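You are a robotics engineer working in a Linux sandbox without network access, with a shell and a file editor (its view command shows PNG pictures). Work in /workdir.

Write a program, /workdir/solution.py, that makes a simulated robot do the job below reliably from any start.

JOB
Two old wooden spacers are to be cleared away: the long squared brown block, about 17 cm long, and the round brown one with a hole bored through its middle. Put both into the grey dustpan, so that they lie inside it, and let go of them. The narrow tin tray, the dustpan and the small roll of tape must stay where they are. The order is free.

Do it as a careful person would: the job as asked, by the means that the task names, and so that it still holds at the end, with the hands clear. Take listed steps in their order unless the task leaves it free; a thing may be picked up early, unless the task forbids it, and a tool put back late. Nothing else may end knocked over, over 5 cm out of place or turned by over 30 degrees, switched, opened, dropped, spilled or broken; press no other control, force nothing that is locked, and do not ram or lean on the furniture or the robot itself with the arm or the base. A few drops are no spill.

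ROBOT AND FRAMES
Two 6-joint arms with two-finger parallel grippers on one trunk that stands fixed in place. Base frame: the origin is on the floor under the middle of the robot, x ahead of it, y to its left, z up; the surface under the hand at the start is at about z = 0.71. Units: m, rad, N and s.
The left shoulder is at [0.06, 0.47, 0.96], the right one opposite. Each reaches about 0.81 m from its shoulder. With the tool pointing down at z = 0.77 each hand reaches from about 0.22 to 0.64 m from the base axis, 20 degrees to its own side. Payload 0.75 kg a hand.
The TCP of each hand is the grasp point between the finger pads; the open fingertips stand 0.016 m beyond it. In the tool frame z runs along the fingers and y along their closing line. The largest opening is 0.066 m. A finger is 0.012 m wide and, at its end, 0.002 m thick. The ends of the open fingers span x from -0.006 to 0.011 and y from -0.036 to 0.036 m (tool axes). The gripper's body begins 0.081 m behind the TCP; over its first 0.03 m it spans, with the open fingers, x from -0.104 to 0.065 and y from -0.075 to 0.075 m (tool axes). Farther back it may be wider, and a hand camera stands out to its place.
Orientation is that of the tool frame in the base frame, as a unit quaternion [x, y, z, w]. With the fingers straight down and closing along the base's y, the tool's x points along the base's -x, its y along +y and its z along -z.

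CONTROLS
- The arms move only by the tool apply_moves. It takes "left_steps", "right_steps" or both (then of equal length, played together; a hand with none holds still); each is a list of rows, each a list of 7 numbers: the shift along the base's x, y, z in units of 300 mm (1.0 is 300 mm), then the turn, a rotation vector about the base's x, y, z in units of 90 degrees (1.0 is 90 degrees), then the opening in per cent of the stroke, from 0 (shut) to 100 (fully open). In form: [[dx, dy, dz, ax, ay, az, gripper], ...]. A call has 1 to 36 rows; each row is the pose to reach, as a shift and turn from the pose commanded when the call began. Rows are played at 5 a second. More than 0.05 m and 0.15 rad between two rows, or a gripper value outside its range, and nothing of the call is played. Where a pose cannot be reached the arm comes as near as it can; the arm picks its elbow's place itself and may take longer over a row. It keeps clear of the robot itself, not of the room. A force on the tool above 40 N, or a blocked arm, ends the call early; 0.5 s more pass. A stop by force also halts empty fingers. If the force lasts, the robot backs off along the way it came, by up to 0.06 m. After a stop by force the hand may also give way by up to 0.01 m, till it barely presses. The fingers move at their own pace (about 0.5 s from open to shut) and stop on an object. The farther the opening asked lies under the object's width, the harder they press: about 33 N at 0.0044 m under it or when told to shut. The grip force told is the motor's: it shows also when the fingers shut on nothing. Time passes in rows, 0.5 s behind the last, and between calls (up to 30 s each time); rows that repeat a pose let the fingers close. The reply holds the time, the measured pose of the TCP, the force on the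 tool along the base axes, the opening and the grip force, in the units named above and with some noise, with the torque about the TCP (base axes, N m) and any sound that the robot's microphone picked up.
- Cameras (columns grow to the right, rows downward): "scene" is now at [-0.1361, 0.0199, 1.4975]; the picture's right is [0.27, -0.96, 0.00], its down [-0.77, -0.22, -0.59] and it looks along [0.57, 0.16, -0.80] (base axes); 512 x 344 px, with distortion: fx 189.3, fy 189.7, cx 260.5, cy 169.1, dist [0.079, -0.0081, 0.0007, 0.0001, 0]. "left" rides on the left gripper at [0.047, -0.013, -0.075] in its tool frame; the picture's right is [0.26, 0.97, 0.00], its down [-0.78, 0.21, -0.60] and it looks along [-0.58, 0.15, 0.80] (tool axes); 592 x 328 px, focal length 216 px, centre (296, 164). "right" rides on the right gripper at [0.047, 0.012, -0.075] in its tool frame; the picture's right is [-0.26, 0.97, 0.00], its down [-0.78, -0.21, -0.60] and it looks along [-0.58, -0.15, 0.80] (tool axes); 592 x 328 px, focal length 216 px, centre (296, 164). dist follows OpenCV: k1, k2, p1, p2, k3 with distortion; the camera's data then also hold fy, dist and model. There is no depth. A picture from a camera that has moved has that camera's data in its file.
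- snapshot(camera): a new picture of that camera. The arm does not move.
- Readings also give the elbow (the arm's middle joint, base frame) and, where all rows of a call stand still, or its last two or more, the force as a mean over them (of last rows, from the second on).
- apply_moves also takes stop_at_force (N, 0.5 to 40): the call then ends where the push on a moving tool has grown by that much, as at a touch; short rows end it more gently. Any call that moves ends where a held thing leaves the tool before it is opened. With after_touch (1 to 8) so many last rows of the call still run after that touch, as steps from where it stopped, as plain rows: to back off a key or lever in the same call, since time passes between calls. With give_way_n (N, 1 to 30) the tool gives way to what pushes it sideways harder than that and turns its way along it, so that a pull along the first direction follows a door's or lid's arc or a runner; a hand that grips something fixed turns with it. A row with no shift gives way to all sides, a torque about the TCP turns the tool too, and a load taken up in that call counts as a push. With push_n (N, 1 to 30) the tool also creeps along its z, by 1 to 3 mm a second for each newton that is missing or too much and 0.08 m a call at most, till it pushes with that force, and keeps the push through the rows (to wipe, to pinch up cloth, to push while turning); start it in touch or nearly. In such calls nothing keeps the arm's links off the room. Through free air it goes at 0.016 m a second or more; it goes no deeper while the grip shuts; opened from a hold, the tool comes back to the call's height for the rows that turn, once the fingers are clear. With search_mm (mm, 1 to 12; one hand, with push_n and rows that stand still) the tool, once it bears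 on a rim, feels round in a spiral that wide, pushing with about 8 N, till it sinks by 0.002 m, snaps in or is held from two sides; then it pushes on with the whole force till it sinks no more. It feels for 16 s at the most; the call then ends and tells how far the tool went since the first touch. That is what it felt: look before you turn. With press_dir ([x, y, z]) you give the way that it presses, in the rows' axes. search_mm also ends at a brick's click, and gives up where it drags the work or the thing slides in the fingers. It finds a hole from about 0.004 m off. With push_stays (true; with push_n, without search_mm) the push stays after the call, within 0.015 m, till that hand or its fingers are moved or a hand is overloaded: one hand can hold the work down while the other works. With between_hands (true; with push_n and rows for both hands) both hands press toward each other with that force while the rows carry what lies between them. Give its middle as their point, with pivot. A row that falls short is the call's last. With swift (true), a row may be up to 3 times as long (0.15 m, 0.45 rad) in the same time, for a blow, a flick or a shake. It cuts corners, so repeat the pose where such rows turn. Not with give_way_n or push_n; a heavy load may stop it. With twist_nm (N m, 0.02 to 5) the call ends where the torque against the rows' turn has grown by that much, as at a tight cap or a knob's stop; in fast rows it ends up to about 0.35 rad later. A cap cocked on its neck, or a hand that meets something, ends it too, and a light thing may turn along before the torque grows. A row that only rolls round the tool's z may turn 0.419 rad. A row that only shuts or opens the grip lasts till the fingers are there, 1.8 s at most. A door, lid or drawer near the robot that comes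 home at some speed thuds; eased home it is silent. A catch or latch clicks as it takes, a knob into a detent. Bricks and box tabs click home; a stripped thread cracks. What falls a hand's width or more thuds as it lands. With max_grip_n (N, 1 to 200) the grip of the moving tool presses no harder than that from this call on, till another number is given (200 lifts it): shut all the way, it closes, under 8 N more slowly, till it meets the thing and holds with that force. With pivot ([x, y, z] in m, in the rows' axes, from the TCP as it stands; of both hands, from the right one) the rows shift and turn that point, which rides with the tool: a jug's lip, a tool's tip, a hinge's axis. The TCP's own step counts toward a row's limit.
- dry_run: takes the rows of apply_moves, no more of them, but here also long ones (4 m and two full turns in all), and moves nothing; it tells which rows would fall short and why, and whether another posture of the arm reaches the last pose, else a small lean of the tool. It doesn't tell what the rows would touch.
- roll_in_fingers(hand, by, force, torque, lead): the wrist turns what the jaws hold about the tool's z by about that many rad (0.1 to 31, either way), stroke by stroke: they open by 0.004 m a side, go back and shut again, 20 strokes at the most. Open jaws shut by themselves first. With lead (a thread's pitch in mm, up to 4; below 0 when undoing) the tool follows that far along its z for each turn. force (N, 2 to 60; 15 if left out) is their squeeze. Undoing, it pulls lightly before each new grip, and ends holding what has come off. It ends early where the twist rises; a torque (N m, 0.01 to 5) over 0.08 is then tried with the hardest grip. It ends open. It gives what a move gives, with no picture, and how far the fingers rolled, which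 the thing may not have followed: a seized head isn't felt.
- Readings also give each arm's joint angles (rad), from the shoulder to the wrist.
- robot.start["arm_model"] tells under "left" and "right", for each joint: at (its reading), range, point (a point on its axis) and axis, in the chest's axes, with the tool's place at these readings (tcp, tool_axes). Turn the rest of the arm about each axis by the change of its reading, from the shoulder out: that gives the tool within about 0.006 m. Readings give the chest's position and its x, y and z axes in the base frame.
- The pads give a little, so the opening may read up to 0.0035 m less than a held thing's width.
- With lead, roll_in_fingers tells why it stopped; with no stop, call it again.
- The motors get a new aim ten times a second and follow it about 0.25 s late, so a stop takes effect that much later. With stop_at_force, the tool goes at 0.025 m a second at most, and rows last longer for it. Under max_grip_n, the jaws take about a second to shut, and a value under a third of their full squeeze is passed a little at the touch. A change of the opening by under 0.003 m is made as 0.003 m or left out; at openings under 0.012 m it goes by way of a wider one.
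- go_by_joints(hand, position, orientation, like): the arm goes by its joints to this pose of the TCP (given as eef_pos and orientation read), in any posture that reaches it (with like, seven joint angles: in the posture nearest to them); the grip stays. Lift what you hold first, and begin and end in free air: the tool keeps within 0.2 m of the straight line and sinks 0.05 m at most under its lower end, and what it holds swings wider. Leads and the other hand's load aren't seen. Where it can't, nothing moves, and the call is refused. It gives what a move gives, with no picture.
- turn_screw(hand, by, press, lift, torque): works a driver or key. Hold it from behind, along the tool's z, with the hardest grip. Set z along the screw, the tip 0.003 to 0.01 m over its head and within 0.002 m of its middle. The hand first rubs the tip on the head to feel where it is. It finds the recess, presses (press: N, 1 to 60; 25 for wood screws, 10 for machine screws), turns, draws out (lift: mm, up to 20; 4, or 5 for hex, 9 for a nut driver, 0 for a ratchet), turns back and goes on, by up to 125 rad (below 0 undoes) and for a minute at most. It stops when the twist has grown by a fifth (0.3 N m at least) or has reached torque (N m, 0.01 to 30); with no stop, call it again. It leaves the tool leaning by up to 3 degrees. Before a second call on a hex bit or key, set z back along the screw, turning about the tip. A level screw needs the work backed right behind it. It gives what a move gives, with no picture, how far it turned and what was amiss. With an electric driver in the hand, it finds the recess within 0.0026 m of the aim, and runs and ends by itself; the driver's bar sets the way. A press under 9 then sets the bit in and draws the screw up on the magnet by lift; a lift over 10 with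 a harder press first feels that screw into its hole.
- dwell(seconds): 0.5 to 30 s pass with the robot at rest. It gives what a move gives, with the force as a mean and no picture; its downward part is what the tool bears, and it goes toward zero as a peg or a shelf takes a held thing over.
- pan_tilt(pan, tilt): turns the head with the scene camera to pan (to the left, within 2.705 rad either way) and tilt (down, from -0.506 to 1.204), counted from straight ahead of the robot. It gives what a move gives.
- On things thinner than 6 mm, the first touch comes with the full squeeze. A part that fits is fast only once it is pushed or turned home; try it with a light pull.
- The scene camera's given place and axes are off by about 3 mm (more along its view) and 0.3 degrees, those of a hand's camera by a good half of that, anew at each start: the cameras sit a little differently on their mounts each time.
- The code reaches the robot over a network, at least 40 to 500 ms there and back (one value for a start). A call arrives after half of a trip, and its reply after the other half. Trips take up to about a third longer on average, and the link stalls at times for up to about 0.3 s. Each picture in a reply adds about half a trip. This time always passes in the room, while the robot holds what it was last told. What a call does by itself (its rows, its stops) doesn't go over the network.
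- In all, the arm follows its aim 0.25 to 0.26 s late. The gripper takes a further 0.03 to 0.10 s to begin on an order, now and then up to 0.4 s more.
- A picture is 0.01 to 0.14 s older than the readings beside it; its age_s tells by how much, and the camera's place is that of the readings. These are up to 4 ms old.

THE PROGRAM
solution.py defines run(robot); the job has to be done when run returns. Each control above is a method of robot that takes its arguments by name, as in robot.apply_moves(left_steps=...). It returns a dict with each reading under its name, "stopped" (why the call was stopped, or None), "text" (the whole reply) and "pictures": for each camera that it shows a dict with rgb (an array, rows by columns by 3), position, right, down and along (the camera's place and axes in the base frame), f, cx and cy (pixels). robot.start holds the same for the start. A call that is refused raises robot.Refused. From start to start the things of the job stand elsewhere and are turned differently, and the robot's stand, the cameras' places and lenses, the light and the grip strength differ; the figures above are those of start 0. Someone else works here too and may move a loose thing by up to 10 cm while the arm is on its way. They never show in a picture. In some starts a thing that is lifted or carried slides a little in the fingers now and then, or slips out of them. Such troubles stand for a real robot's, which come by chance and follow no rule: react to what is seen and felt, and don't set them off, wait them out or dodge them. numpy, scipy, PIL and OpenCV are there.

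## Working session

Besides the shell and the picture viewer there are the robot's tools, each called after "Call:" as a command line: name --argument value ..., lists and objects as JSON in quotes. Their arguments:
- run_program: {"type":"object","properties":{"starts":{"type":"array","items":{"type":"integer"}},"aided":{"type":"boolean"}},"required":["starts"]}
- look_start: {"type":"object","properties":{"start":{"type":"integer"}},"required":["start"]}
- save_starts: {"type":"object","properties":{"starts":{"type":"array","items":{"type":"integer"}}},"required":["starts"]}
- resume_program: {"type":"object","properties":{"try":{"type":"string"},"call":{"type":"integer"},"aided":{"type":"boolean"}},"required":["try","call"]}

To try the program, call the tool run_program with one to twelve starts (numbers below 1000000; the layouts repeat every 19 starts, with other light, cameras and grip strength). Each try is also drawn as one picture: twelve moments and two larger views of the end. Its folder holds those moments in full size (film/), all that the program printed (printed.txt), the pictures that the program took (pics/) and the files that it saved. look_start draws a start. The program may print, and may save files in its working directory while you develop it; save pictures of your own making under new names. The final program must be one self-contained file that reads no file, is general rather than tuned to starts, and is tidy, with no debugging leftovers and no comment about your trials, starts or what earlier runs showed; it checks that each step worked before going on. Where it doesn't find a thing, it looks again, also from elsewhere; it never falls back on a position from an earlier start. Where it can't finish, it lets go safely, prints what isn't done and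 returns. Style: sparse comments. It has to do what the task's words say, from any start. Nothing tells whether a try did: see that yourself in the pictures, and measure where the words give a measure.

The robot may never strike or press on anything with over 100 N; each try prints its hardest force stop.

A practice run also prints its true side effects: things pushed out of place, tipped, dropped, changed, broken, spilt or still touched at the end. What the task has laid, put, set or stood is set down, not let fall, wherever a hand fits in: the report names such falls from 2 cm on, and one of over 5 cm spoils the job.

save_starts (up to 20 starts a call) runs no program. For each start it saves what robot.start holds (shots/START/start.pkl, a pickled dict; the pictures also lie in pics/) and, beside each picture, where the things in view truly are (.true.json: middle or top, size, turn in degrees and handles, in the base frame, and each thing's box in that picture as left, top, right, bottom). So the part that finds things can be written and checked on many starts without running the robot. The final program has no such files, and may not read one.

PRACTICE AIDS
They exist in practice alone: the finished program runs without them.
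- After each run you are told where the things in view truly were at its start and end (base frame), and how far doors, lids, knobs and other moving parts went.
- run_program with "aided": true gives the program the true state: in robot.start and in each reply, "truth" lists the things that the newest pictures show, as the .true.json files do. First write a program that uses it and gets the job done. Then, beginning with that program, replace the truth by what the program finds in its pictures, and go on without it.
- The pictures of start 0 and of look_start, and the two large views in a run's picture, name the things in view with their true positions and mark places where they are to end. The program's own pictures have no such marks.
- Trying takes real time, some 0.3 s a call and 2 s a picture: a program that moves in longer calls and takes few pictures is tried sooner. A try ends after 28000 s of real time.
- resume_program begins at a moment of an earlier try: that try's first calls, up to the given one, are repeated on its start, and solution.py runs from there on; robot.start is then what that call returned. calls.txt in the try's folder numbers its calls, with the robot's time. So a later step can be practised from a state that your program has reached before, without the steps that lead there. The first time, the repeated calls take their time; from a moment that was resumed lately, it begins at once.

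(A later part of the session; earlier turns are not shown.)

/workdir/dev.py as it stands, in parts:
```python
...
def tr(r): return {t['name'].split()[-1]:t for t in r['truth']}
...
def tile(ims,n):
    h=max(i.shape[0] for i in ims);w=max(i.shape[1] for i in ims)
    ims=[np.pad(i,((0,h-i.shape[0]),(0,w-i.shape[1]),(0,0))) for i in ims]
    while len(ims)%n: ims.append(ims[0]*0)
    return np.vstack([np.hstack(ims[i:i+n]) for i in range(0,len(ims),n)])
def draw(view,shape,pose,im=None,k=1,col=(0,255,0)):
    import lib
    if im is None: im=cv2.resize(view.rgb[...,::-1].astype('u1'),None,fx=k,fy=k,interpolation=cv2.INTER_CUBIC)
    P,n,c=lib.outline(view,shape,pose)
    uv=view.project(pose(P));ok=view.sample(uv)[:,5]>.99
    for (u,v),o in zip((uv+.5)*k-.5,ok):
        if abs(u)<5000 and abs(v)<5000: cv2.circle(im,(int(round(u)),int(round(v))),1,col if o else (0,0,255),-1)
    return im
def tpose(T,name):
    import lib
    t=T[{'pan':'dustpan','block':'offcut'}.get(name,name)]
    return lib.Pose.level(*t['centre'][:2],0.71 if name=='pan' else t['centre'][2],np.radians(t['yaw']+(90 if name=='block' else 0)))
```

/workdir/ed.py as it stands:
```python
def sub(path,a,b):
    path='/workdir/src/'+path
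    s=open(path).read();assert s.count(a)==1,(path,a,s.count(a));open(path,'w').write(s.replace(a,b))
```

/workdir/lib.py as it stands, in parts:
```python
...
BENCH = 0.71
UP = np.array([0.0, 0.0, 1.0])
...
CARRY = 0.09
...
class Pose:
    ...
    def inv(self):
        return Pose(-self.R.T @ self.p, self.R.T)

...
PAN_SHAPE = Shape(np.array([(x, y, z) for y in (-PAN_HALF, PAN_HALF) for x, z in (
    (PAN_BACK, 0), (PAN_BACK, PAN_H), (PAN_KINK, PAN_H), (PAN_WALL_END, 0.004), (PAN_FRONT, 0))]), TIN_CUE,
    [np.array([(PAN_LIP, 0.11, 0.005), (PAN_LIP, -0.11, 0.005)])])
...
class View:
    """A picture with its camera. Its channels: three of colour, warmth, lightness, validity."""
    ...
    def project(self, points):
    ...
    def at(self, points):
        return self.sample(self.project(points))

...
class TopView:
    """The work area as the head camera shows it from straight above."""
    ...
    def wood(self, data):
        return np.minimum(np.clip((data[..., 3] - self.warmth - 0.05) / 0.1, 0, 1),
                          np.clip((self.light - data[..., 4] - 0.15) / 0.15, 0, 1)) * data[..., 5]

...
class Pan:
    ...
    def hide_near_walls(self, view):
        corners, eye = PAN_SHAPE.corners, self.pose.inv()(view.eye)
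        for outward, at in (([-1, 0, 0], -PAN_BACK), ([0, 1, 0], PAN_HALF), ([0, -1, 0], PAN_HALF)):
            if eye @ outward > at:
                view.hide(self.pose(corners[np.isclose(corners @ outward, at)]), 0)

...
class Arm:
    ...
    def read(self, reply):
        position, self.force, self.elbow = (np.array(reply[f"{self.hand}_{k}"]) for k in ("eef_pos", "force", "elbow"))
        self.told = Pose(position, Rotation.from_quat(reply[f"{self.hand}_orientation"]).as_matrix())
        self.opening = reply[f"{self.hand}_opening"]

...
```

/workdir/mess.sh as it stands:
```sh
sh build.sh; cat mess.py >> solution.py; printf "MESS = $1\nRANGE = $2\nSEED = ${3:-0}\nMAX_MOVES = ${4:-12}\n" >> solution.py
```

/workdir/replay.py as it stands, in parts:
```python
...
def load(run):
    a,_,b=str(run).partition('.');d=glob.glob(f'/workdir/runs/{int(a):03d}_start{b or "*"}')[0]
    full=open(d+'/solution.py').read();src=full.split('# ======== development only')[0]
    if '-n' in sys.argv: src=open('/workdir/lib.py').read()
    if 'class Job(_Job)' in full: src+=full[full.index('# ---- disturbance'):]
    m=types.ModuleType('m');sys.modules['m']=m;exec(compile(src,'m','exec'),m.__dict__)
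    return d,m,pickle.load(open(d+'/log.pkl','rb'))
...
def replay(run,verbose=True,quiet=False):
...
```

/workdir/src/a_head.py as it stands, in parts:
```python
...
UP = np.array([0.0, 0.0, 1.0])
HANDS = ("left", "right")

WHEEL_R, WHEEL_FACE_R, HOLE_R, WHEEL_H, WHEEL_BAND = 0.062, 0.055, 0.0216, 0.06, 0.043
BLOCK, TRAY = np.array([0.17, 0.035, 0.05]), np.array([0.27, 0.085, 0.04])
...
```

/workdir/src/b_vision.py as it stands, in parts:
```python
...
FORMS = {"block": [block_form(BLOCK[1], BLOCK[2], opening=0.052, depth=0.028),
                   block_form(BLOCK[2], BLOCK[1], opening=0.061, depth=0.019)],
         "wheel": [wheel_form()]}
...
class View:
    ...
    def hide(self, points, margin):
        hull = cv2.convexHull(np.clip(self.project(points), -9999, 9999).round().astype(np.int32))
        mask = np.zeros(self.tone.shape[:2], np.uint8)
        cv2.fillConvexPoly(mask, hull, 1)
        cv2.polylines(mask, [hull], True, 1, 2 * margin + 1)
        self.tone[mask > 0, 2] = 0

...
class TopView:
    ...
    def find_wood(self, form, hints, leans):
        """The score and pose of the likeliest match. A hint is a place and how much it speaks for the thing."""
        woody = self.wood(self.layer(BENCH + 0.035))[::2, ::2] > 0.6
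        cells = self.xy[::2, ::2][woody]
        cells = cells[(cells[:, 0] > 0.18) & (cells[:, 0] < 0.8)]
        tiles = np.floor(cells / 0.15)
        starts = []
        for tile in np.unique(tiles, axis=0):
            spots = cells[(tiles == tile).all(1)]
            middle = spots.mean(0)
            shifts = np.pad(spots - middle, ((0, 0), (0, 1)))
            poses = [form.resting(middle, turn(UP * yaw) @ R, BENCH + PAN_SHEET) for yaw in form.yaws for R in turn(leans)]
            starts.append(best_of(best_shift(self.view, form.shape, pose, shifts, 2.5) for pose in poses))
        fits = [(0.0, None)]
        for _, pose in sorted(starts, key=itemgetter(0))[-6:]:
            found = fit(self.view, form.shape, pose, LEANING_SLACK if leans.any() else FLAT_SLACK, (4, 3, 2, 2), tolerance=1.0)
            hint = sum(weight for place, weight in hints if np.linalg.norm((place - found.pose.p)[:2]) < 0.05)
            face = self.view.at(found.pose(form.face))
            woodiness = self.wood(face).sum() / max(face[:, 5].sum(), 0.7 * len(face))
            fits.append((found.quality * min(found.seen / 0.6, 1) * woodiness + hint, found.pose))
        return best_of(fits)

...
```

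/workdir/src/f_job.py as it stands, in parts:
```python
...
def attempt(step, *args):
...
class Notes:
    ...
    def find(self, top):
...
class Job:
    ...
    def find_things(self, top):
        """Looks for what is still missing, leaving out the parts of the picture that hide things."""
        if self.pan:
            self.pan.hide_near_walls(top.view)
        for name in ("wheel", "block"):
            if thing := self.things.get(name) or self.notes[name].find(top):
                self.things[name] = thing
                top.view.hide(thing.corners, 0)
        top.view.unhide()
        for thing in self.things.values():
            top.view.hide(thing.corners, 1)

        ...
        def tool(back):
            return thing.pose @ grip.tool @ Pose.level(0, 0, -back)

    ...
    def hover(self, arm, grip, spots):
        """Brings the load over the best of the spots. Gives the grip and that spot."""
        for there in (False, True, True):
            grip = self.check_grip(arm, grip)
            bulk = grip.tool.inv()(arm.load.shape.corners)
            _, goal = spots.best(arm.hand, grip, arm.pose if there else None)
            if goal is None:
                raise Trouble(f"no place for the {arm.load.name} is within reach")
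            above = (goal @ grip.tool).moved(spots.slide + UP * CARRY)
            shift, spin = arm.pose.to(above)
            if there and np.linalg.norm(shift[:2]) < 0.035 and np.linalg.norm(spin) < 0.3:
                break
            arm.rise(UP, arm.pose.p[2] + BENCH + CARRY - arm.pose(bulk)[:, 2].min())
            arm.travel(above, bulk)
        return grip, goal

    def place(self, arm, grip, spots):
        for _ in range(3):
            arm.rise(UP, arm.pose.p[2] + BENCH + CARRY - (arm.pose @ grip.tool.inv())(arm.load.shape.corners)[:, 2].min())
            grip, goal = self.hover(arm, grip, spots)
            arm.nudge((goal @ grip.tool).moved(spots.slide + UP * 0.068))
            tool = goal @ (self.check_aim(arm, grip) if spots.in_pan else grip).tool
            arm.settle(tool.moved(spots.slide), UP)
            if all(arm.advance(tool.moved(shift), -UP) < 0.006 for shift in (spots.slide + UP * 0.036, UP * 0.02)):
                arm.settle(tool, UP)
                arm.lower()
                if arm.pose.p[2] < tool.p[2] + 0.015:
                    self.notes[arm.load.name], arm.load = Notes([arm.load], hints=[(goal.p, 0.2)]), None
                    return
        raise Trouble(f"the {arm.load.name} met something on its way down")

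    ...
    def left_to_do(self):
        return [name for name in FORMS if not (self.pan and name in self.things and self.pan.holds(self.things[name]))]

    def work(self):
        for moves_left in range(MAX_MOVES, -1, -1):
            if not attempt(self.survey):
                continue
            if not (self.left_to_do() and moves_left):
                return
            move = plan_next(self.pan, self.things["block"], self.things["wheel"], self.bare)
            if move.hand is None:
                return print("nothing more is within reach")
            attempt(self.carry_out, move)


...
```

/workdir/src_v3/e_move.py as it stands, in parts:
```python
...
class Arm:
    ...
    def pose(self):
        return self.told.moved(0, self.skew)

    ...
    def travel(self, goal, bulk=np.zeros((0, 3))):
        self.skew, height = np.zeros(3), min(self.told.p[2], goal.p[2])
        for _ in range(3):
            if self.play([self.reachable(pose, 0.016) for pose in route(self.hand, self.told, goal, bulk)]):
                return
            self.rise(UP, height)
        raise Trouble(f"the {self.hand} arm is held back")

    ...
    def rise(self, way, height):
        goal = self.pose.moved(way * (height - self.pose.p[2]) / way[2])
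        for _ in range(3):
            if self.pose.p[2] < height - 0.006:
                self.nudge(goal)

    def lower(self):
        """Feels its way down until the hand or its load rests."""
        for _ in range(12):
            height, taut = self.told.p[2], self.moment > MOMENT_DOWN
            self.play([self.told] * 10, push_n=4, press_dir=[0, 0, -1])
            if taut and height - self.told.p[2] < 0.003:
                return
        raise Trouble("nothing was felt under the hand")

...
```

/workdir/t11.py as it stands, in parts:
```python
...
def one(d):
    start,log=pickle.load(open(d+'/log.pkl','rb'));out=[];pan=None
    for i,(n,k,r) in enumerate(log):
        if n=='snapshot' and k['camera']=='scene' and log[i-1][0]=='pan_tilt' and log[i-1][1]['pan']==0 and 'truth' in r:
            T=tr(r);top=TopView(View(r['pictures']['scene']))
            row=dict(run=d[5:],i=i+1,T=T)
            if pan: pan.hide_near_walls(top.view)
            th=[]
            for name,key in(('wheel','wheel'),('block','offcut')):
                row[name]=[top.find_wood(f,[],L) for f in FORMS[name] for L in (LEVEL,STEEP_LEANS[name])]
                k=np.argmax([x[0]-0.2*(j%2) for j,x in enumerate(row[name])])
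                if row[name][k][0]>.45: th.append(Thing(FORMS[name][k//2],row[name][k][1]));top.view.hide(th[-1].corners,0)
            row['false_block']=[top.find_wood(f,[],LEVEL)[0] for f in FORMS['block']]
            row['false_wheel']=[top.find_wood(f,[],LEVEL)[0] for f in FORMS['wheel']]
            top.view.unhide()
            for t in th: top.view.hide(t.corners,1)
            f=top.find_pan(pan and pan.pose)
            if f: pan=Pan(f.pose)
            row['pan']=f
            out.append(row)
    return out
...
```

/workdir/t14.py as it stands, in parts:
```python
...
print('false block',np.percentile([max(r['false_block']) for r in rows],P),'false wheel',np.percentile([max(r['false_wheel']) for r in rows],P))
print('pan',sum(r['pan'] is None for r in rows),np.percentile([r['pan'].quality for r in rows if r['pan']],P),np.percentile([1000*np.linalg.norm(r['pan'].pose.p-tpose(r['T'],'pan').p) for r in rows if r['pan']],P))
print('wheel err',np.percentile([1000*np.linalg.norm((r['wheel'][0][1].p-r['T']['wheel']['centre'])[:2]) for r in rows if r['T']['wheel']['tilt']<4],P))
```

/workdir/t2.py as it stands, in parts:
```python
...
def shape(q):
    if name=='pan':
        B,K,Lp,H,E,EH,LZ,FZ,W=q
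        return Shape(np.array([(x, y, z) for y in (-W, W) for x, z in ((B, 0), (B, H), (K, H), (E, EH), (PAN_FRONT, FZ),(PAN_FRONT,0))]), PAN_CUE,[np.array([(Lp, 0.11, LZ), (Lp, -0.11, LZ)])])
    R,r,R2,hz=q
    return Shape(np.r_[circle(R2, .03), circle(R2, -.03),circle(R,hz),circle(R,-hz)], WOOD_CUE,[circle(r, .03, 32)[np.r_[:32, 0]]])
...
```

View /workdir/pics/a.png

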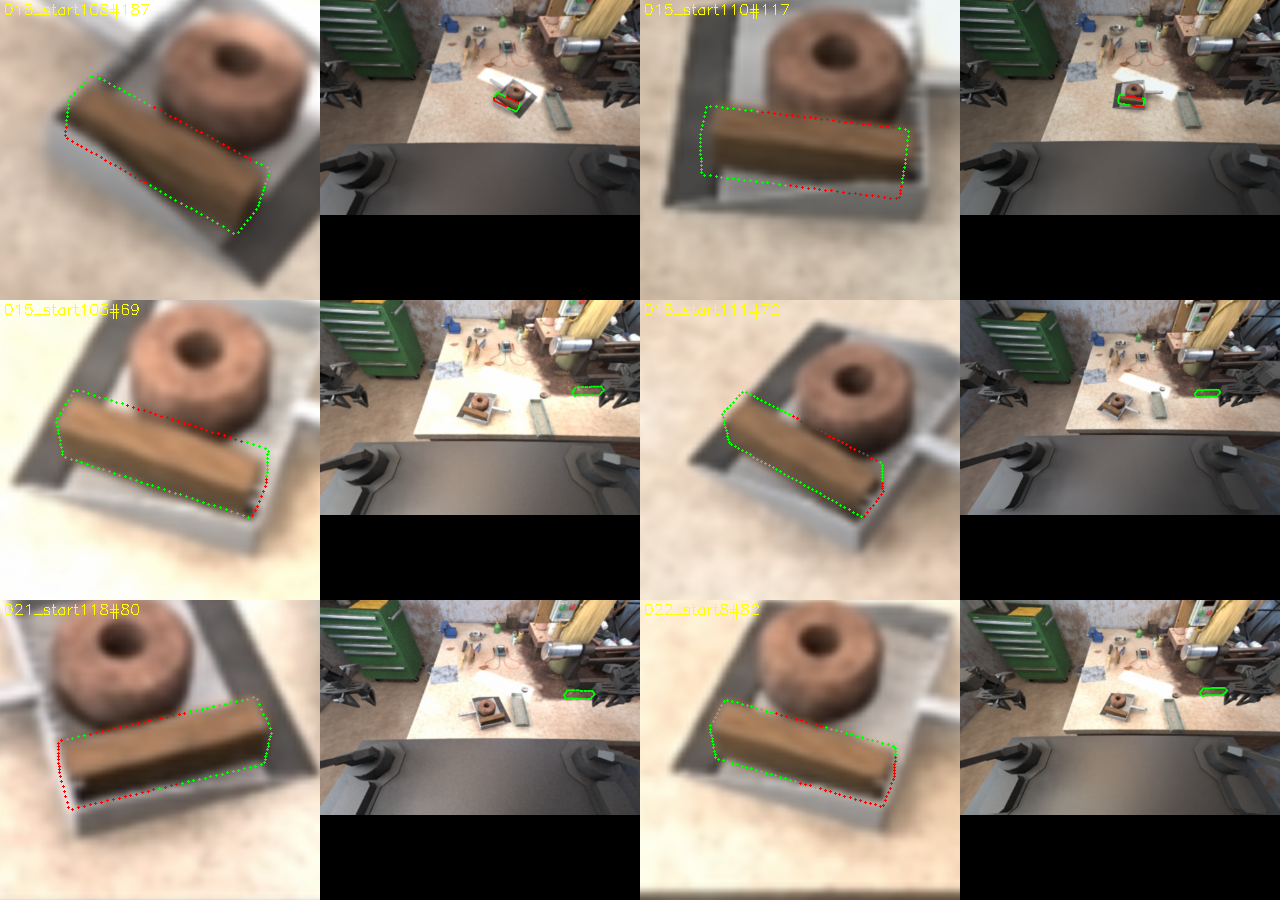

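```bash
cd /workdir && cat > e1.py <<'EOF'
from ed import sub
sub('f_job.py','''        """Looks for what is still missing, leaving out the parts of the picture that hide things."""
        if self.pan:
            self.pan.hide_near_walls(top.view)
        for name in ("wheel", "block"):
            if thing := self.things.get(name) or self.notes[name].find(top):
                self.things[name] = thing
                top.view.hide(thing.corners, 0)
''','''        """Looks for what is still missing, and blanks out what is found."""
        if self.pan:
            self.pan.hide_near_walls(top.view)
        for name in FORMS.keys() - self.things.keys():
            if thing := self.notes[name].find(top):
                self.things[name] = thing
''')
sub('b_vision.py','''        cells = cells[(cells[:, 0] > 0.18) & (cells[:, 0] < 0.8)]
''','''        cells = cells[(np.abs(cells - WORK_MIDDLE) < WORK_HALF).all(1)]
''')
sub('b_vision.py','''min(found.seen / 0.6, 1)''','''min(found.seen / 0.5, 1)''')
sub('a_head.py','''HANDS = ("left", "right")
''','''HANDS = ("left", "right")
WORK_MIDDLE, WORK_HALF = np.array([0.48, 0.0]), np.array([0.3, 0.62])
''')
EOF
python e1.py && sh build.sh && python - <<'EOF'
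s=open('/workdir/t11.py').read()
s=s.replace(";top.view.hide(th[-1].corners,0)\n","\n            for t in th: top.view.hide(t.corners,0)\n")
open('/workdir/t11.py','w').write(s)
s=open('/workdir/t14.py').read()
s=s.replace("for r in rows if r['pan']],P))\nprint('wheel","for r in rows if r['pan'] and 'dustpan' in r['T']],P))\nprint('wheel")
open('/workdir/t14.py','w').write(s)
EOF
OMP_NUM_THREADS=1 OPENBLAS_NUM_THREADS=1 python t11.py 14 15 20 21 22 && python t12.py | tail -10; python t14.py
```

```text
331
upright 231 score [0.4  0.67 0.72 0.87 0.94 0.98 1.   1.   1.  ] 
 flat-up [-0.68 -0.66 -0.63 -0.31 -0.14 -0.03  0.08  0.16  0.19] 
 lean-up [-0.53 -0.34 -0.24 -0.12 -0.06  0.    0.15  0.22  0.27] 
 flatlean-up [-0.58 -0.54 -0.48 -0.32 -0.18 -0.07  0.07  0.14  0.19]
flat 82 score [0.42 0.49 0.56 0.85 0.96 0.99 1.   1.   1.  ] 
 flat-up [-0.51 -0.49 -0.24  0.02  0.26  0.44  0.53  0.58  0.58] 
 uplean-flat [-0.48 -0.47 -0.44 -0.18 -0.09 -0.05  0.3   0.47  0.51] 
 flatlean-flat [-0.37 -0.29 -0.19 -0.1  -0.07  0.    0.12  0.18  0.24]
wheel 303 score [0.48 0.71 0.78 0.98 1.   1.   1.   1.   1.  ] 
 lean-level [-0.42 -0.41 -0.37 -0.31 -0.27 -0.22 -0.18 -0.16 -0.05]
t11_old.pkl
[  0.6    0.78   1.96   3.54   6.46   8.78  17.02 563.18 641.25]
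t11.pkl
  014_start35 4 0 0.71 [-11.  13.  -1.] [0.71 0.94 0.89 0.6 ]
  020_start12 18 0 0.76 [ 18. -10.  -1.] [0.76 0.83 0.88 0.82]
  020_start8 2 0 0.40 [340. 783.  -1.] [0.4  0.57 0.43 0.35]
  022_start0 162 2 0.68 [16.  1. -3.] [0.79 0.74 0.68 0.82]
  022_start11 62 0 0.43 [13. -5. -1.] [0.43 0.65 0.47 0.44]
[  0.15   0.26   1.36   3.47   5.61   7.36  11.61  16.33 853.39]
false block [0.16 0.18 0.24 0.33 0.36 0.41 0.45 0.5  0.6 ] false wheel [0.07 0.11 0.16 0.21 0.25 0.29 0.35 0.38 0.39]
pan 0 [0.55 0.57 0.69 0.85 0.93 0.96 0.99 1.   1.  ] [ 0.72  0.95  1.57  3.28  5.62  7.38  8.92 10.09 11.03]Traceback (most recent call last):
  File "/workdir/t14.py", line 17, in <module>
    print('wheel err',np.percentile([1000*np.linalg.norm((r['wheel'][0][1].p-r['T']['wheel']['centre'])[:2]) for r in rows if r['T']['wheel']['tilt']<4],P))
                                                                                                                              ~~~~~~^^^^^^^^^
KeyError: 'wheel'
```

```bash
cd /workdir && cat > e1.py <<'EOF'
from ed import sub
sub('f_job.py','''            if not attempt(self.survey):
                continue
            if not (self.left_to_do() and moves_left):
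                return
''','''            seen = any(attempt(self.survey) for _ in range(3))
            if not (seen and self.left_to_do() and moves_left):
                return
''')
sub('f_job.py','''            arm.rise(UP, arm.pose.p[2] + BENCH + CARRY - (arm.pose @ grip.tool.inv())(arm.load.shape.corners)[:, 2].min())
''','''            arm.lift(grip)
''')
sub('f_job.py','''            arm.rise(UP, arm.pose.p[2] + BENCH + CARRY - arm.pose(bulk)[:, 2].min())
            arm.travel(above, bulk)
''','''            arm.lift(grip)
            arm.travel(above, grip.tool.inv()(arm.load.shape.corners))
''')
sub('f_job.py','''            bulk = grip.tool.inv()(arm.load.shape.corners)
''','')
sub('e_move.py','''    def lower(self):''','''    def lift(self, grip):
        lowest = (self.pose @ grip.tool.inv())(self.load.shape.corners)[:, 2].min()
        self.rise(UP, self.pose.p[2] + BENCH + CARRY - lowest)

    def lower(self):''')
EOF
python e1.py && sh mess.sh "['block','wheel']" "(0.15,0.95)" 0 12; OMP_NUM_THREADS=1 python replay.py 22.7 -n 2>&1 | sed -n 1,40p | cut -c1-160
```

```text
   #4 scene wheel 338,311,743 0 t0 q1.00 w0.043
   #4 scene block 454,-366,738 -1 t0 q0.90 w0.035
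   #4 scene pan 512,-9 3 q0.84 s1.00
   PLAN block r c=7.6 tilt -30 off [-0.008  0.   ] lean 8 reach 0.497>0.534 bend 1.4>0.5 roll 0.2>-2.0 at [ 0.045 -0.074]
   #7 sight block d0.0 q 1.00 seen 0.74 -3,7,-6 rot 0,0,-1 rel -43,9,-92
   #7 sight block d1.5 q 1.00 seen 0.74 -3,7,-6 rot 0,0,-1 rel -43,9,-92
   #7 sight block d1.0 q 0.88 seen 0.57 -7,18,5 rot 1,1,-1 rel -41,16,-89
   #7 sight block d2.5 q 0.86 seen 0.57 -7,18,4 rot 1,1,-1 rel -41,16,-90
   #7 sight block d2.5 q 0.95 seen 0.54 6,10,0 rot 0,-1,2 rel -46,19,-71
   #7 sight tray d0.0 q 0.96 seen 0.49 2,1,-1 rot 0,0,0 rel 2,1,-1
   #10 sight block d0.0 q 1.00 seen 0.79 0,-2,0 rot 0,-1,0 rel -10,-2,-43
   #20 sight block d0.0 q 1.00 seen 0.22 1,0,-1 rot 0,0,0 rel -12,0,4
MESS u0.44 block [0.48, -0.352, 0.767] -96.0 tilt 90 pan [-54.0, -340.0]
dropped
   #28 scene wheel 338,311,743 0 t0 q1.00 w0.043
   #28 scene block 509,-369,738 110 t0 q0.64 w0.035
   #28 scene block 471,-335,776 127 t22 q0.77 w0.035
   #28 scene block 515,-371,731 112 t0 q0.94 w0.050
   #28 scene block 497,-384,769 126 t22 q0.75 w0.050
   #28 scene pan 512,-9 3 q0.81 s1.00
   PLAN block r c=9.9 tilt 20 off [0.007 0.   ] lean 12 reach 0.459>0.546 bend 0.8>0.6 roll 1.9>0.8 at [ 0.045 -0.069]
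   #31 sight block d2.0 q 0.98 seen 0.41 -4,34,1 rot 2,0,1 rel -36,33,-53
   #31 sight block d3.5 q 0.98 seen 0.41 -4,34,1 rot 2,0,1 rel -36,33,-53
   #31 sight block d0.0 q 0.61 seen 0.69 -28,-8,2 rot 0,0,-1 rel -21,-33,-100
   #31 sight block d1.0 q 1.00 seen 0.50 -5,6,-10 rot 1,0,-1 rel -31,1,-71
   #31 sight block d2.5 q 1.00 seen 0.50 -5,6,-10 rot 1,0,-1 rel -31,1,-71
   #31 sight tray d0.0 q 0.23 seen 0.34 -2,-28,0 rot 0,0,-4 rel -2,-28,0
   #34 sight block d0.0 q 1.00 seen 0.56 2,-6,1 rot 2,0,-1 rel -9,21,-23
the fingers did not get round the block
   #47 scene wheel 338,311,743 0 t0 q1.00 w0.043
   #47 scene block 519,-369,738 109 t0 q0.71 w0.035
   #47 scene block 494,-375,776 128 t24 q1.03 w0.035
   #47 scene block 521,-371,731 114 t0 q1.13 w0.050
   #47 scene block 503,-384,769 128 t23 q1.05 w0.050
   #47 scene pan 512,-9 3 q0.84 s1.00
   PLAN block r c=10.0 tilt 20 off [0.007 0.   ] lean 12 reach 0.489>0.546 bend 1.0>0.6 roll -2.1>0.8 at [ 0.045 -0.069]
   #50 sight block d0.0 q 0.56 seen 0.51 -16,-4,1 rot 0,1,-2 rel -29,18,-100
   #50 sight block d1.0 q 1.00 seen 0.66 2,6,-4 rot 2,0,-2 rel -45,48,-65
   #50 sight block d2.5 q 1.00 seen 0.66 2,6,-4 rot 2,0,-2 rel -45,48,-65
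   #50 sight tray d0.0 q 0.11 seen 0.53 -5,14,0 rot 0,0,-3 rel -5,14,0
```

Call:
run_program --starts '[5,6,7,8,9,11,12,13,14,15,16,17]' --aided true

```text
start 5: the program ran to its end; ended at 217 s after 124 calls; force stops 0; side effects: none; picture: runs/023_start5/film.png
truly, at the start (base frame, m): wood offcut middle [0.45, -0.281, 0.739], turned -90.0 degrees; dustpan middle [0.375, 0.035, 0.742], turned 11.0 degrees; bored wood wheel middle [0.295, 0.357, 0.74], turned -124.0 degrees; tin spares tray middle [0.45, -0.281, 0.73], turned 0.0 degrees
truly, at the end (base frame, m): wood offcut middle [0.432, -0.014, 0.733], turned -169.0 degrees; dustpan middle [0.37, 0.031, 0.742], turned 11.0 degrees; bored wood wheel middle [0.4, 0.077, 0.744], turned -77.0 degrees; tin spares tray middle [0.45, -0.281, 0.73], turned 0.0 degrees
MESS u0.52 block [0.467, -0.169, 0.727] -11.0 tilt 90 pan [54.0, -217.0]
dropped
the wheel is not where it was seen
MESS u0.47 wheel [0.349, 0.217, 0.74] -97.0 tilt 0 pan [15.0, 185.0]
dropped
Both lie in the dustpan.
calls 124 cpu 14 t [217.1]

start 6: the program ran to its end; ended at 266 s after 146 calls; force stops 0; side effects: none; picture: runs/023_start6/film.png
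truly, at the start (base frame, m): wood offcut middle [0.5, -0.273, 0.739], turned -90.0 degrees; dustpan middle [0.561, 0.08, 0.742], turned 174.0 degrees; bored wood wheel middle [0.581, 0.349, 0.74], turned -137.0 degrees; tin spares tray middle [0.5, -0.273, 0.73], turned 0.0 degrees
truly, at the end (base frame, m): wood offcut middle [0.501, 0.013, 0.74], turned -97.0 degrees; dustpan middle [0.561, 0.08, 0.742], turned 174.0 degrees; bored wood wheel middle [0.511, 0.114, 0.744], turned -179.0 degrees
MESS u0.24 block [0.502, -0.253, 0.739] -90.0 tilt 0 pan [13.0, 341.0]
dropped
the fingers did not get round the block
the fingers did not get round the block
MESS u0.49 wheel [0.581, 0.31, 0.74] -142.0 tilt 0 pan [-2.0, -227.0]
dropped
Both lie in the dustpan.
calls 146 cpu 22 t [265.6]

start 7: the program ran to its end; ended at 275 s after 124 calls; force stops 0; side effects: none; picture: runs/023_start7/film.png
truly, at the start (base frame, m): wood offcut middle [0.45, -0.366, 0.739], turned -90.0 degrees; dustpan middle [0.506, -0.008, 0.742], turned 4.0 degrees; bored wood wheel middle [0.334, 0.313, 0.74], turned 35.0 degrees; tin spares tray middle [0.45, -0.366, 0.73], turned 0.0 degrees
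truly, at the end (base frame, m): wood offcut middle [0.564, -0.064, 0.74], turned 100.0 degrees; dustpan middle [0.506, -0.008, 0.742], turned 4.0 degrees; bored wood wheel middle [0.552, 0.028, 0.744], turned 32.0 degrees; tin spares tray middle [0.45, -0.366, 0.73], turned 0.0 degrees
MESS u0.44 block [0.467, -0.368, 0.775] -4.0 tilt 0 pan [-67.0, -356.0]
dropped
the wheel is not where it was seen
MESS u0.42 wheel [0.37, 0.126, 0.74] 56.0 tilt 0 pan [-134.0, 143.0]
dropped
Both lie in the dustpan.
calls 124 cpu 17 t [274.2]

start 8: the program ran to its end; ended at 160 s after 83 calls; force stops 0; side effects: none; picture: runs/023_start8/film.png
truly, at the start (base frame, m): wood offcut middle [0.396, -0.37, 0.739], turned -90.0 degrees; dustpan middle [0.466, -0.022, 0.742], turned 71.0 degrees; bored wood wheel middle [0.408, 0.312, 0.74], turned 177.0 degrees; tin spares tray middle [0.396, -0.37, 0.73], turned 0.0 degrees
truly, at the end (base frame, m): wood offcut middle [0.408, 0.043, 0.74], turned 162.0 degrees; dustpan middle [0.466, -0.022, 0.742], turned 72.0 degrees; bored wood wheel middle [0.5, 0.045, 0.746], turned -96.0 degrees; tin spares tray middle [0.396, -0.37, 0.73], turned 0.0 degrees
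MESS u0.65 block [0.434, 0.04, 0.76] 176.0 tilt 15 pan [47.0, 49.0]
dropped
MESS u0.88 wheel [0.5, 0.045, 0.746] -96.0 tilt 2 pan [74.0, -10.0]
dropped
Both lie in the dustpan.
calls 83 cpu 13 t [160.0]

start 9: the program ran to its end; ended at 392 s after 167 calls; force stops 0; side effects: none; picture: runs/023_start9/film.png
truly, at the start (base frame, m): wood offcut middle [0.45, -0.319, 0.739], turned -90.0 degrees; dustpan middle [0.492, -0.011, 0.742], turned 52.0 degrees; bored wood wheel middle [0.34, 0.28, 0.74], turned -179.0 degrees; tin spares tray middle [0.45, -0.319, 0.73], turned 0.0 degrees
truly, at the end (base frame, m): wood offcut middle [0.578, -0.01, 0.733], turned -126.0 degrees; dustpan middle [0.496, -0.015, 0.742], turned 54.0 degrees; bored wood wheel middle [0.497, 0.043, 0.744], turned 176.0 degrees; tin spares tray middle [0.45, -0.318, 0.73], turned 0.0 degrees
MESS u0.46 block [0.488, -0.161, 0.75] -147.0 tilt 70 pan [-113.0, -88.0]
dropped
the block lies on its other side
the block has slipped out
the block lies on its other side
MESS u0.45 wheel [0.359, 0.179, 0.74] -140.0 tilt 0 pan [73.0, 220.0]
dropped
the wheel has slipped out
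Both lie in the dustpan.
calls 167 cpu 29 t [391.3]

start 11: the program ran to its end; ended at 424 s after 237 calls; force stops 0; side effects: none; picture: runs/023_start11/film.png
truly, at the start (base frame, m): wood offcut middle [0.45, -0.474, 0.739], turned -90.0 degrees; dustpan middle [0.558, -0.214, 0.742], turned 77.0 degrees; bored wood wheel middle [0.411, 0.161, 0.74], turned -69.0 degrees; tin spares tray middle [0.45, -0.474, 0.73], turned 0.0 degrees
truly, at the end (base frame, m): wood offcut middle [0.483, -0.139, 0.733], turned 77.0 degrees; dustpan middle [0.56, -0.214, 0.742], turned 78.0 degrees; bored wood wheel middle [0.628, -0.18, 0.744], turned 11.0 degrees; tin spares tray middle [0.45, -0.477, 0.73], turned 0.0 degrees
truly, parts that move: big pulley turns from 0 (shut) to 360 (open) degrees: 0 at the start, 0 to 0 on the way, 0 at the end
MESS u0.28 block [0.473, -0.49, 0.731] 101.0 tilt 90 pan [-289.0, 28.0]
dropped
the block lies on its other side
the block left no room for a finger and was drawn off the tray's wall
the block lies on its other side
MESS u0.79 wheel [0.628, -0.18, 0.744] 11.0 tilt 0 pan [46.0, -57.0]
dropped
not everything is in sight
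not everything is in sight
the wheel is not where it was seen
not everything is in sight
not everything is in sight
not everything is in sight
Not done: not seen in the dustpan: wheel.
calls 237 cpu 63 t [424.2]

start 12: the program ran to its end; ended at 259 s after 130 calls; force stops 0; side effects: none; picture: runs/023_start12/film.png
truly, at the start (base frame, m): wood offcut middle [0.383, -0.37, 0.739], turned -90.0 degrees; dustpan middle [0.391, -0.069, 0.742], turned 167.0 degrees; bored wood wheel middle [0.439, 0.242, 0.74], turned -120.0 degrees; tin spares tray middle [0.383, -0.37, 0.73], turned 0.0 degrees
truly, at the end (base frame, m): wood offcut middle [0.33, -0.12, 0.733], turned -13.0 degrees; dustpan middle [0.39, -0.068, 0.742], turned 166.0 degrees; bored wood wheel middle [0.354, -0.021, 0.744], turned -159.0 degrees; tin spares tray middle [0.383, -0.37, 0.73], turned 0.0 degrees
MESS u0.93 block [0.336, -0.095, 0.733] -14.0 tilt 91 pan [57.0, 39.0]
dropped
the block left no room for a finger and was drawn off the tray's wall
MESS u0.19 wheel [0.446, 0.226, 0.74] -131.0 tilt 0 pan [25.0, -297.0]
dropped
Both lie in the dustpan.
calls 130 cpu 26 t [258.7]

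start 13: the program ran to its end; ended at 508 s after 269 calls; force stops 0; side effects: none; picture: runs/023_start13/film.png
truly, at the start (base frame, m): wood offcut middle [0.45, -0.473, 0.739], turned -90.0 degrees; dustpan middle [0.598, -0.182, 0.742], turned -130.0 degrees; bored wood wheel middle [0.452, 0.21, 0.74], turned 20.0 degrees; tin spares tray middle [0.45, -0.473, 0.73], turned 0.0 degrees
truly, at the end (base frame, m): wood offcut middle [0.524, -0.172, 0.74], turned -35.0 degrees; dustpan middle [0.612, -0.182, 0.742], turned -133.0 degrees; bored wood wheel middle [0.6, -0.242, 0.744], turned -28.0 degrees; tin spares tray middle [0.45, -0.474, 0.73], turned 0.0 degrees
truly, parts that move: green start button slides from 0 (shut) to 6 (open) mm: -0 at the start, -0 to -0 on the way, -0 at the end
MESS u0.48 block [0.486, -0.396, 0.736] -87.0 tilt 2 pan [234.0, 55.0]
dropped
the block lies on its other side
MESS u0.54 wheel [0.439, -0.106, 0.761] -19.0 tilt 24 pan [42.0, -169.0]
dropped
the wheel is not where it was seen
the wheel is not where it was seen
the wheel is not where it was seen
the dustpan is not where it was seen
the dustpan is not where it was seen
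Both lie in the dustpan.
calls 269 cpu 42 t [507.5]

start 14: the program ran to its end; ended at 255 s after 118 calls; force stops 0; side effects: none; picture: runs/023_start14/film.png
truly, at the start (base frame, m): wood offcut middle [0.5, -0.262, 0.739], turned -90.0 degrees; dustpan middle [0.529, 0.001, 0.742], turned -94.0 degrees; bored wood wheel middle [0.513, 0.283, 0.74], turned -171.0 degrees; tin spares tray middle [0.5, -0.262, 0.73], turned 0.0 degrees
truly, at the end (base frame, m): wood offcut middle [0.445, -0.035, 0.733], turned 85.0 degrees; dustpan middle [0.529, 0.003, 0.742], turned -95.0 degrees; bored wood wheel middle [0.536, -0.052, 0.744], turned -130.0 degrees
MESS u0.57 block [0.484, -0.145, 0.733] -94.0 tilt 85 pan [148.0, -26.0]
dropped
the block has slipped out
the block has slipped out
MESS u0.81 wheel [0.536, -0.052, 0.744] -130.0 tilt 0 pan [53.0, 20.0]
dropped
Both lie in the dustpan.
calls 118 cpu 25 t [254.0]

start 15: the program ran to its end; ended at 334 s after 169 calls; force stops 6, the hardest at 40 N; side effects: none; picture: runs/023_start15/film.png
truly, at the start (base frame, m): wood offcut middle [0.45, -0.41, 0.739], turned -90.0 degrees; dustpan middle [0.581, -0.098, 0.742], turned 84.0 degrees; bored wood wheel middle [0.291, 0.21, 0.74], turned -112.0 degrees; tin spares tray middle [0.45, -0.41, 0.73], turned 0.0 degrees
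truly, at the end (base frame, m): wood offcut middle [0.519, -0.045, 0.733], turned -95.0 degrees; dustpan middle [0.58, -0.1, 0.742], turned 85.0 degrees; bored wood wheel middle [0.616, -0.074, 0.744], turned -40.0 degrees; tin spares tray middle [0.45, -0.41, 0.73], turned 0.0 degrees
MESS u0.81 block [0.483, -0.208, 0.753] -90.0 tilt 90 pan [-116.0, 81.0]
dropped
the block is not where it was seen
the block has slipped out
the wheel has slipped out
MESS u0.33 wheel [0.385, 0.07, 0.74] -19.0 tilt 0 pan [157.0, 204.0]
dropped
Both lie in the dustpan.
calls 169 cpu 38 t [333.6]

start 16: the program ran to its end; ended at 283 s after 169 calls; force stops 0; side effects: none; picture: runs/023_start16/film.png
truly, at the start (base frame, m): wood offcut middle [0.5, -0.296, 0.739], turned -90.0 degrees; dustpan middle [0.476, 0.013, 0.742], turned 58.0 degrees; bored wood wheel middle [0.417, 0.355, 0.74], turned 72.0 degrees; tin spares tray middle [0.5, -0.296, 0.73], turned 0.0 degrees
truly, at the end (base frame, m): wood offcut middle [0.572, 0.016, 0.733], turned 58.0 degrees; dustpan middle [0.478, 0.009, 0.742], turned 58.0 degrees; bored wood wheel middle [0.473, 0.074, 0.744], turned 150.0 degrees
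MESS u0.33 block [0.516, -0.302, 0.731] 105.0 tilt 90 pan [-249.0, -205.0]
dropped
the wheel is not where it was seen
MESS u0.29 wheel [0.461, 0.309, 0.74] 83.0 tilt 0 pan [242.0, 163.0]
dropped
Both lie in the dustpan.
calls 169 cpu 15 t [283.2]

start 17: the program ran to its end; ended at 148 s after 82 calls; force stops 0; side effects: none; picture: runs/023_start17/film.png
truly, at the start (base frame, m): wood offcut middle [0.388, -0.32, 0.739], turned -90.0 degrees; dustpan middle [0.484, -0.037, 0.742], turned 129.0 degrees; bored wood wheel middle [0.438, 0.28, 0.74], turned 122.0 degrees; tin spares tray middle [0.388, -0.32, 0.73], turned 0.0 degrees
truly, at the end (base frame, m): wood offcut middle [0.4, -0.041, 0.74], turned 39.0 degrees; dustpan middle [0.484, -0.036, 0.742], turned 129.0 degrees; bored wood wheel middle [0.492, 0.045, 0.744], turned -143.0 degrees; tin spares tray middle [0.388, -0.316, 0.73], turned -1.0 degrees
MESS u0.27 block [0.391, -0.304, 0.739] -92.0 tilt 0 pan [-146.0, 236.0]
dropped
MESS u0.95 wheel [0.492, 0.045, 0.744] -143.0 tilt 0 pan [65.0, -60.0]
dropped
Both lie in the dustpan.
calls 82 cpu 12 t [148.3]
```

```bash
cd /workdir && OMP_NUM_THREADS=1 python replay.py 23.11 2>&1 | awk '/MESS u0.79/{p=1} p' | grep -v "scene block" | head -50 | cut -c1-160; cat v2.py
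```

```text
MESS u0.79 wheel [0.628, -0.18, 0.744] 11.0 tilt 0 pan [46.0, -57.0]
dropped
   #147 scene wheel 631,-179,743 -2 t0 q0.40 w0.043
   #147 scene wheel 602,-172,770 6 t30 q0.41 w0.043
   #147 scene pan 564,-214 78 q0.63 s0.59
   #149 scene wheel 631,-176,743 -2 t0 q0.40 w0.043
   #149 scene wheel 600,-168,770 -7 t32 q0.38 w0.043
   #151 scene wheel 629,-180,743 0 t0 q0.39 w0.043
   #151 scene wheel 600,-174,770 10 t34 q0.38 w0.043
   #156 scene wheel 631,-175,743 -2 t0 q0.39 w0.043
   #156 scene wheel 602,-168,770 -8 t31 q0.35 w0.043
   #156 scene wheel 708,488,743 0 t0 q0.12 w0.043
   #156 scene wheel 304,519,770 0 t36 q0.07 w0.043
   #161 scene wheel 629,-181,743 4 t0 q0.38 w0.043
   #161 scene wheel 569,-611,770 4 t34 q0.37 w0.043
   #161 scene wheel 595,-179,743 8 t0 q0.41 w0.043
   #161 scene wheel 568,-171,770 2 t33 q0.17 w0.043
not everything is in sight
   #163 scene wheel 631,-178,743 -2 t0 q0.40 w0.043
   #163 scene wheel 602,-172,770 9 t30 q0.42 w0.043
   #163 scene pan 564,-214 78 q0.64 s0.59
   #165 scene wheel 631,-176,743 -2 t0 q0.41 w0.043
   #165 scene wheel 601,-168,770 -7 t32 q0.37 w0.043
   #167 scene wheel 576,-600,743 0 t0 q0.42 w0.043
   #167 scene wheel 598,-175,770 -5 t31 q0.41 w0.043
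   #172 scene wheel 631,-175,743 -1 t0 q0.40 w0.043
   #172 scene wheel 602,-168,770 -8 t31 q0.37 w0.043
   #172 scene wheel 709,487,743 0 t0 q0.08 w0.043
   #172 scene wheel 198,520,770 -6 t37 q0.03 w0.043
   #177 scene wheel 629,-181,743 4 t0 q0.38 w0.043
   #177 scene wheel 593,-167,770 2 t36 q0.28 w0.043
   #177 scene wheel 595,-179,743 10 t0 q0.40 w0.043
   #177 scene wheel 676,-450,770 5 t39 q0.34 w0.043
not everything is in sight
   #179 scene wheel 631,-179,743 -2 t0 q0.40 w0.043
   #179 scene wheel 602,-172,770 6 t30 q0.42 w0.043
   #179 scene pan 564,-214 78 q0.65 s0.59
   #181 scene wheel 630,-175,743 -2 t0 q0.40 w0.043
   #181 scene wheel 600,-168,770 -7 t32 q0.39 w0.043
   #183 scene wheel 584,-601,743 0 t0 q0.49 w0.043
   #183 scene wheel 599,-175,770 10 t30 q0.37 w0.043
   PLAN wheel r c=2.0 tilt 18 off [0.004 0.04 ] lean 4 reach 0.521>0.530 bend 0.8>0.7 roll 0.9>-0.1 at [ 0.044 -0.018]
   #186 sight wheel d0.0 q 0.25 seen 0.74 -7,4,0 rot 0,0,0 rel -22,-42,-106
the wheel is not where it was seen
   #191 scene wheel 631,-178,743 -2 t0 q0.40 w0.043
   #191 scene wheel 602,-172,770 9 t30 q0.42 w0.043
   #191 scene pan 564,-214 78 q0.68 s0.59
   #193 scene wheel 630,-176,743 1 t0 q0.40 w0.043
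   #193 scene wheel 600,-168,770 -7 t32 q0.39 w0.043
   #195 scene wheel 629,-180,743 0 t0 q0.39 w0.043
import sys,numpy as np,cv2,replay,pickle
from dev import tile
ims=[]
for run,name in [('22.5','wheel'),('22.6','wheel'),('22.11','wheel'),('22.7','offcut'),('22.9','offcut'),('22.8','offcut')]:
    d,m,(start,log)=replay.load(run);seen=0
    for i,(n,k,r) in enumerate(log):
        if n=='snapshot' and k['camera']=='scene' and log[i-1][0]=='pan_tilt':
            t=[t for t in r['truth'] if name in t['name']]
            if t and t[0]['centre'][2]>0.755:
                p=r['pictures']['scene'];v=m.View(p);u=v.project(np.array(t[0]['centre'])).round().astype(int)
                ims.append(cv2.resize(p['rgb'][u[1]-50:u[1]+50,u[0]-66:u[0]+66,::-1],None,fx=4,fy=4,interpolation=cv2.INTER_CUBIC));print(run,i+1,t[0]);break
cv2.imwrite('pics/a.png',tile(ims,3))
```

```bash
cd /workdir && OMP_NUM_THREADS=1 python replay.py 23.13 2>&1 | awk '/MESS u0.54/{p=1} p' | grep -v "scene block" | head -90 | cut -c1-160
```

```text
MESS u0.54 wheel [0.439, -0.106, 0.761] -19.0 tilt 24 pan [42.0, -169.0]
dropped
   #120 scene wheel 448,-109,743 0 t0 q0.76 w0.043
   #120 scene wheel 428,-105,770 0 t37 q0.67 w0.043
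   #120 scene pan 599,-184 -130 q0.64 s0.65
   PLAN wheel r c=0.4 tilt 6 off [ 0.001 -0.04 ] lean 0 reach 0.488>0.529 bend 0.9>1.0 roll 1.6>1.2 at [0.051 0.024]
   #123 sight wheel d0.0 q 0.61 seen 0.66 -10,1,3 rot -1,-1,0 rel 23,23,-110
   #126 sight wheel d0.0 q 0.51 seen 0.50 2,-3,-3 rot -2,-1,0 rel 30,26,-58
the wheel is not where it was seen
   #132 scene wheel 448,-109,743 0 t0 q0.79 w0.043
   #132 scene wheel 428,-105,770 0 t37 q0.65 w0.043
   #132 scene pan 599,-184 -130 q0.63 s0.65
   PLAN wheel r c=0.4 tilt 6 off [ 0.001 -0.04 ] lean 0 reach 0.488>0.529 bend 0.9>1.0 roll 1.6>1.2 at [0.051 0.024]
   #135 sight wheel d0.0 q 0.57 seen 0.67 -11,1,2 rot -1,0,0 rel 21,22,-108
   #138 sight wheel d0.0 q 0.51 seen 0.50 2,-3,-2 rot -2,-1,0 rel 30,26,-59
the wheel is not where it was seen
   #145 scene wheel 448,-109,743 0 t0 q0.79 w0.043
   #145 scene wheel 428,-104,770 0 t37 q0.62 w0.043
   #145 scene pan 599,-184 -130 q0.63 s0.65
   PLAN wheel r c=0.4 tilt 6 off [ 0.001 -0.04 ] lean 0 reach 0.488>0.529 bend 0.9>1.0 roll 1.6>1.2 at [0.051 0.024]
   #148 sight wheel d0.0 q 0.57 seen 0.68 -10,1,1 rot -1,-1,0 rel 20,22,-113
   #151 sight wheel d0.0 q 0.51 seen 0.58 1,-3,-2 rot -2,-1,0 rel 30,27,-59
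the wheel is not where it was seen
   #158 scene wheel 448,-109,743 0 t0 q0.79 w0.043
   #158 scene wheel 428,-104,770 1 t37 q0.63 w0.043
   #158 scene pan 599,-184 -130 q0.63 s0.65
   PLAN wheel r c=0.4 tilt 6 off [ 0.001 -0.04 ] lean 0 reach 0.488>0.529 bend 0.9>1.0 roll 1.6>1.2 at [0.051 0.024]
   #161 sight wheel d0.0 q 0.56 seen 0.66 -10,0,1 rot -1,0,0 rel 19,23,-110
   #164 sight wheel d0.0 q 0.58 seen 0.57 1,-3,-2 rot -2,-2,0 rel 31,25,-60
   #173 sight wheel d0.0 q 0.88 seen 0.29 -5,2,-3 rot -1,-5,0 rel 3,42,25
   #175 sight wheel d0.0 q 0.91 seen 0.30 0,0,1 rot 0,0,0 rel 3,41,26
   #177 scene pan 612,-187 -132 q0.82 s0.35
   #177 aim -4,-1,0
   #191 scene wheel 585,-236,743 2 t0 q0.83 w0.043
   #191 scene pan 561,-321 42 q0.72 s0.50
   PLAN block r c=24.7 tilt 20 off [0.009 0.   ] lean 4 reach 0.502>0.533 bend 0.6>0.7 roll -0.5>-0.8 at [ 0.045 -0.074]
   #194 sight block d0.0 q 1.00 seen 0.61 -1,-2,-3 rot 0,1,-6 rel 16,18,-101
   #194 sight block d1.5 q 1.00 seen 0.61 -1,-2,-3 rot 0,1,-6 rel 16,18,-101
   #194 sight tray d0.0 q 0.73 seen 0.42 -18,-27,0 rot 0,0,0 rel -18,-27,0
   #197 sight block d0.0 q 0.97 seen 0.77 2,1,0 rot 0,1,0 rel 5,5,-47
   #208 sight block d0.0 q 0.86 seen 0.34 -1,1,0 rot 0,0,0 rel 10,1,9
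   #210 sight block d0.0 q 1.00 seen 0.37 0,0,0 rot 0,0,0 rel 10,1,9
   #212 scene pan 610,-185 -132 q0.88 s0.75
the dustpan is not where it was seen
   #215 sight block d0.0 q 0.93 seen 0.34 -5,1,0 rot 0,-1,0 rel 6,1,9
   #217 sight block d0.0 q 0.86 seen 0.34 0,0,0 rot 0,0,0 rel 6,1,9
   #232 scene wheel 591,-240,743 2 t0 q0.82 w0.043
   #232 scene pan 561,-321 42 q0.72 s0.46
   PLAN block r c=25.0 tilt 20 off [0.009 0.   ] lean 4 reach 0.499>0.530 bend 0.6>0.7 roll -0.5>-0.7 at [ 0.045 -0.074]
   #235 sight block d0.0 q 1.00 seen 0.60 0,1,-3 rot 0,1,1 rel 14,18,-98
   #235 sight block d1.5 q 1.00 seen 0.60 0,1,-3 rot 0,1,1 rel 14,18,-98
   #235 sight tray d0.0 q 0.54 seen 0.37 -22,-19,0 rot 0,0,-5 rel -22,-19,0
   #238 sight block d0.0 q 0.98 seen 0.77 0,0,0 rot -1,1,0 rel 4,5,-47
   #247 sight block d0.0 q 0.96 seen 0.34 -1,0,0 rot 0,0,0 rel 14,0,8
   #249 sight block d0.0 q 1.00 seen 0.35 0,0,1 rot 0,0,0 rel 14,1,8
   #251 scene pan 607,-182 -132 q0.87 s0.75
the dustpan is not where it was seen
   #254 sight block d0.0 q 1.00 seen 0.35 -1,0,0 rot 0,0,0 rel 14,0,8
   #256 sight block d0.0 q 0.93 seen 0.37 -1,0,0 rot 0,0,0 rel 14,1,8
   #269 scene wheel 598,-244,743 0 t0 q0.71 w0.043
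   #269 scene pan 608,-182 -132 q0.67 s0.46
Both lie in the dustpan.
```

```bash
cd /workdir && cat > v3.py <<'EOF'
import sys,numpy as np,cv2,replay
from lib import *
from dev import tile,draw,tpose,tr
ims=[]
for a in sys.argv[1:]:
    run,i=a.split('#');d,m,(start,log)=replay.load(run);r=log[int(i)-1][2];(c,p),=r['pictures'].items();v=View(p)
    if c!='scene': ims.append(cv2.resize(p['rgb'][...,::-1],(640,355)));continue
    T=tr(r);P=tpose(T,'pan');u,w=(5*v.project(P([.06,0,0]))).astype(int)
    im=draw(v,PAN_SHAPE,P,None,5);ims.append(im[max(w-200,0):w+200,max(u-320,0):u+320])
    top=TopView(v);print(a,'warmth %.2f light %.2f'%(top.warmth,top.light))
    if 'wheel' in T:
        f=v.at(tpose(T,'wheel')(FORMS['wheel'][0].face));print(np.round(f[:,3:5].mean(0),2),top.wood(f).mean())
cv2.imwrite('pics/a.png',tile(ims,2))
EOF
python v3.py 23.11#147 23.13#191 23.13#120 23.13#123
```

```text
23.11#147 warmth 0.19 light 5.33
[0.4 5.1] 0.4375
23.13#191 warmth 0.21 light 5.32
[0.4 4.9] 0.7289591
23.13#120 warmth 0.22 light 5.31
[0.5 4.7] 0.9994548
```

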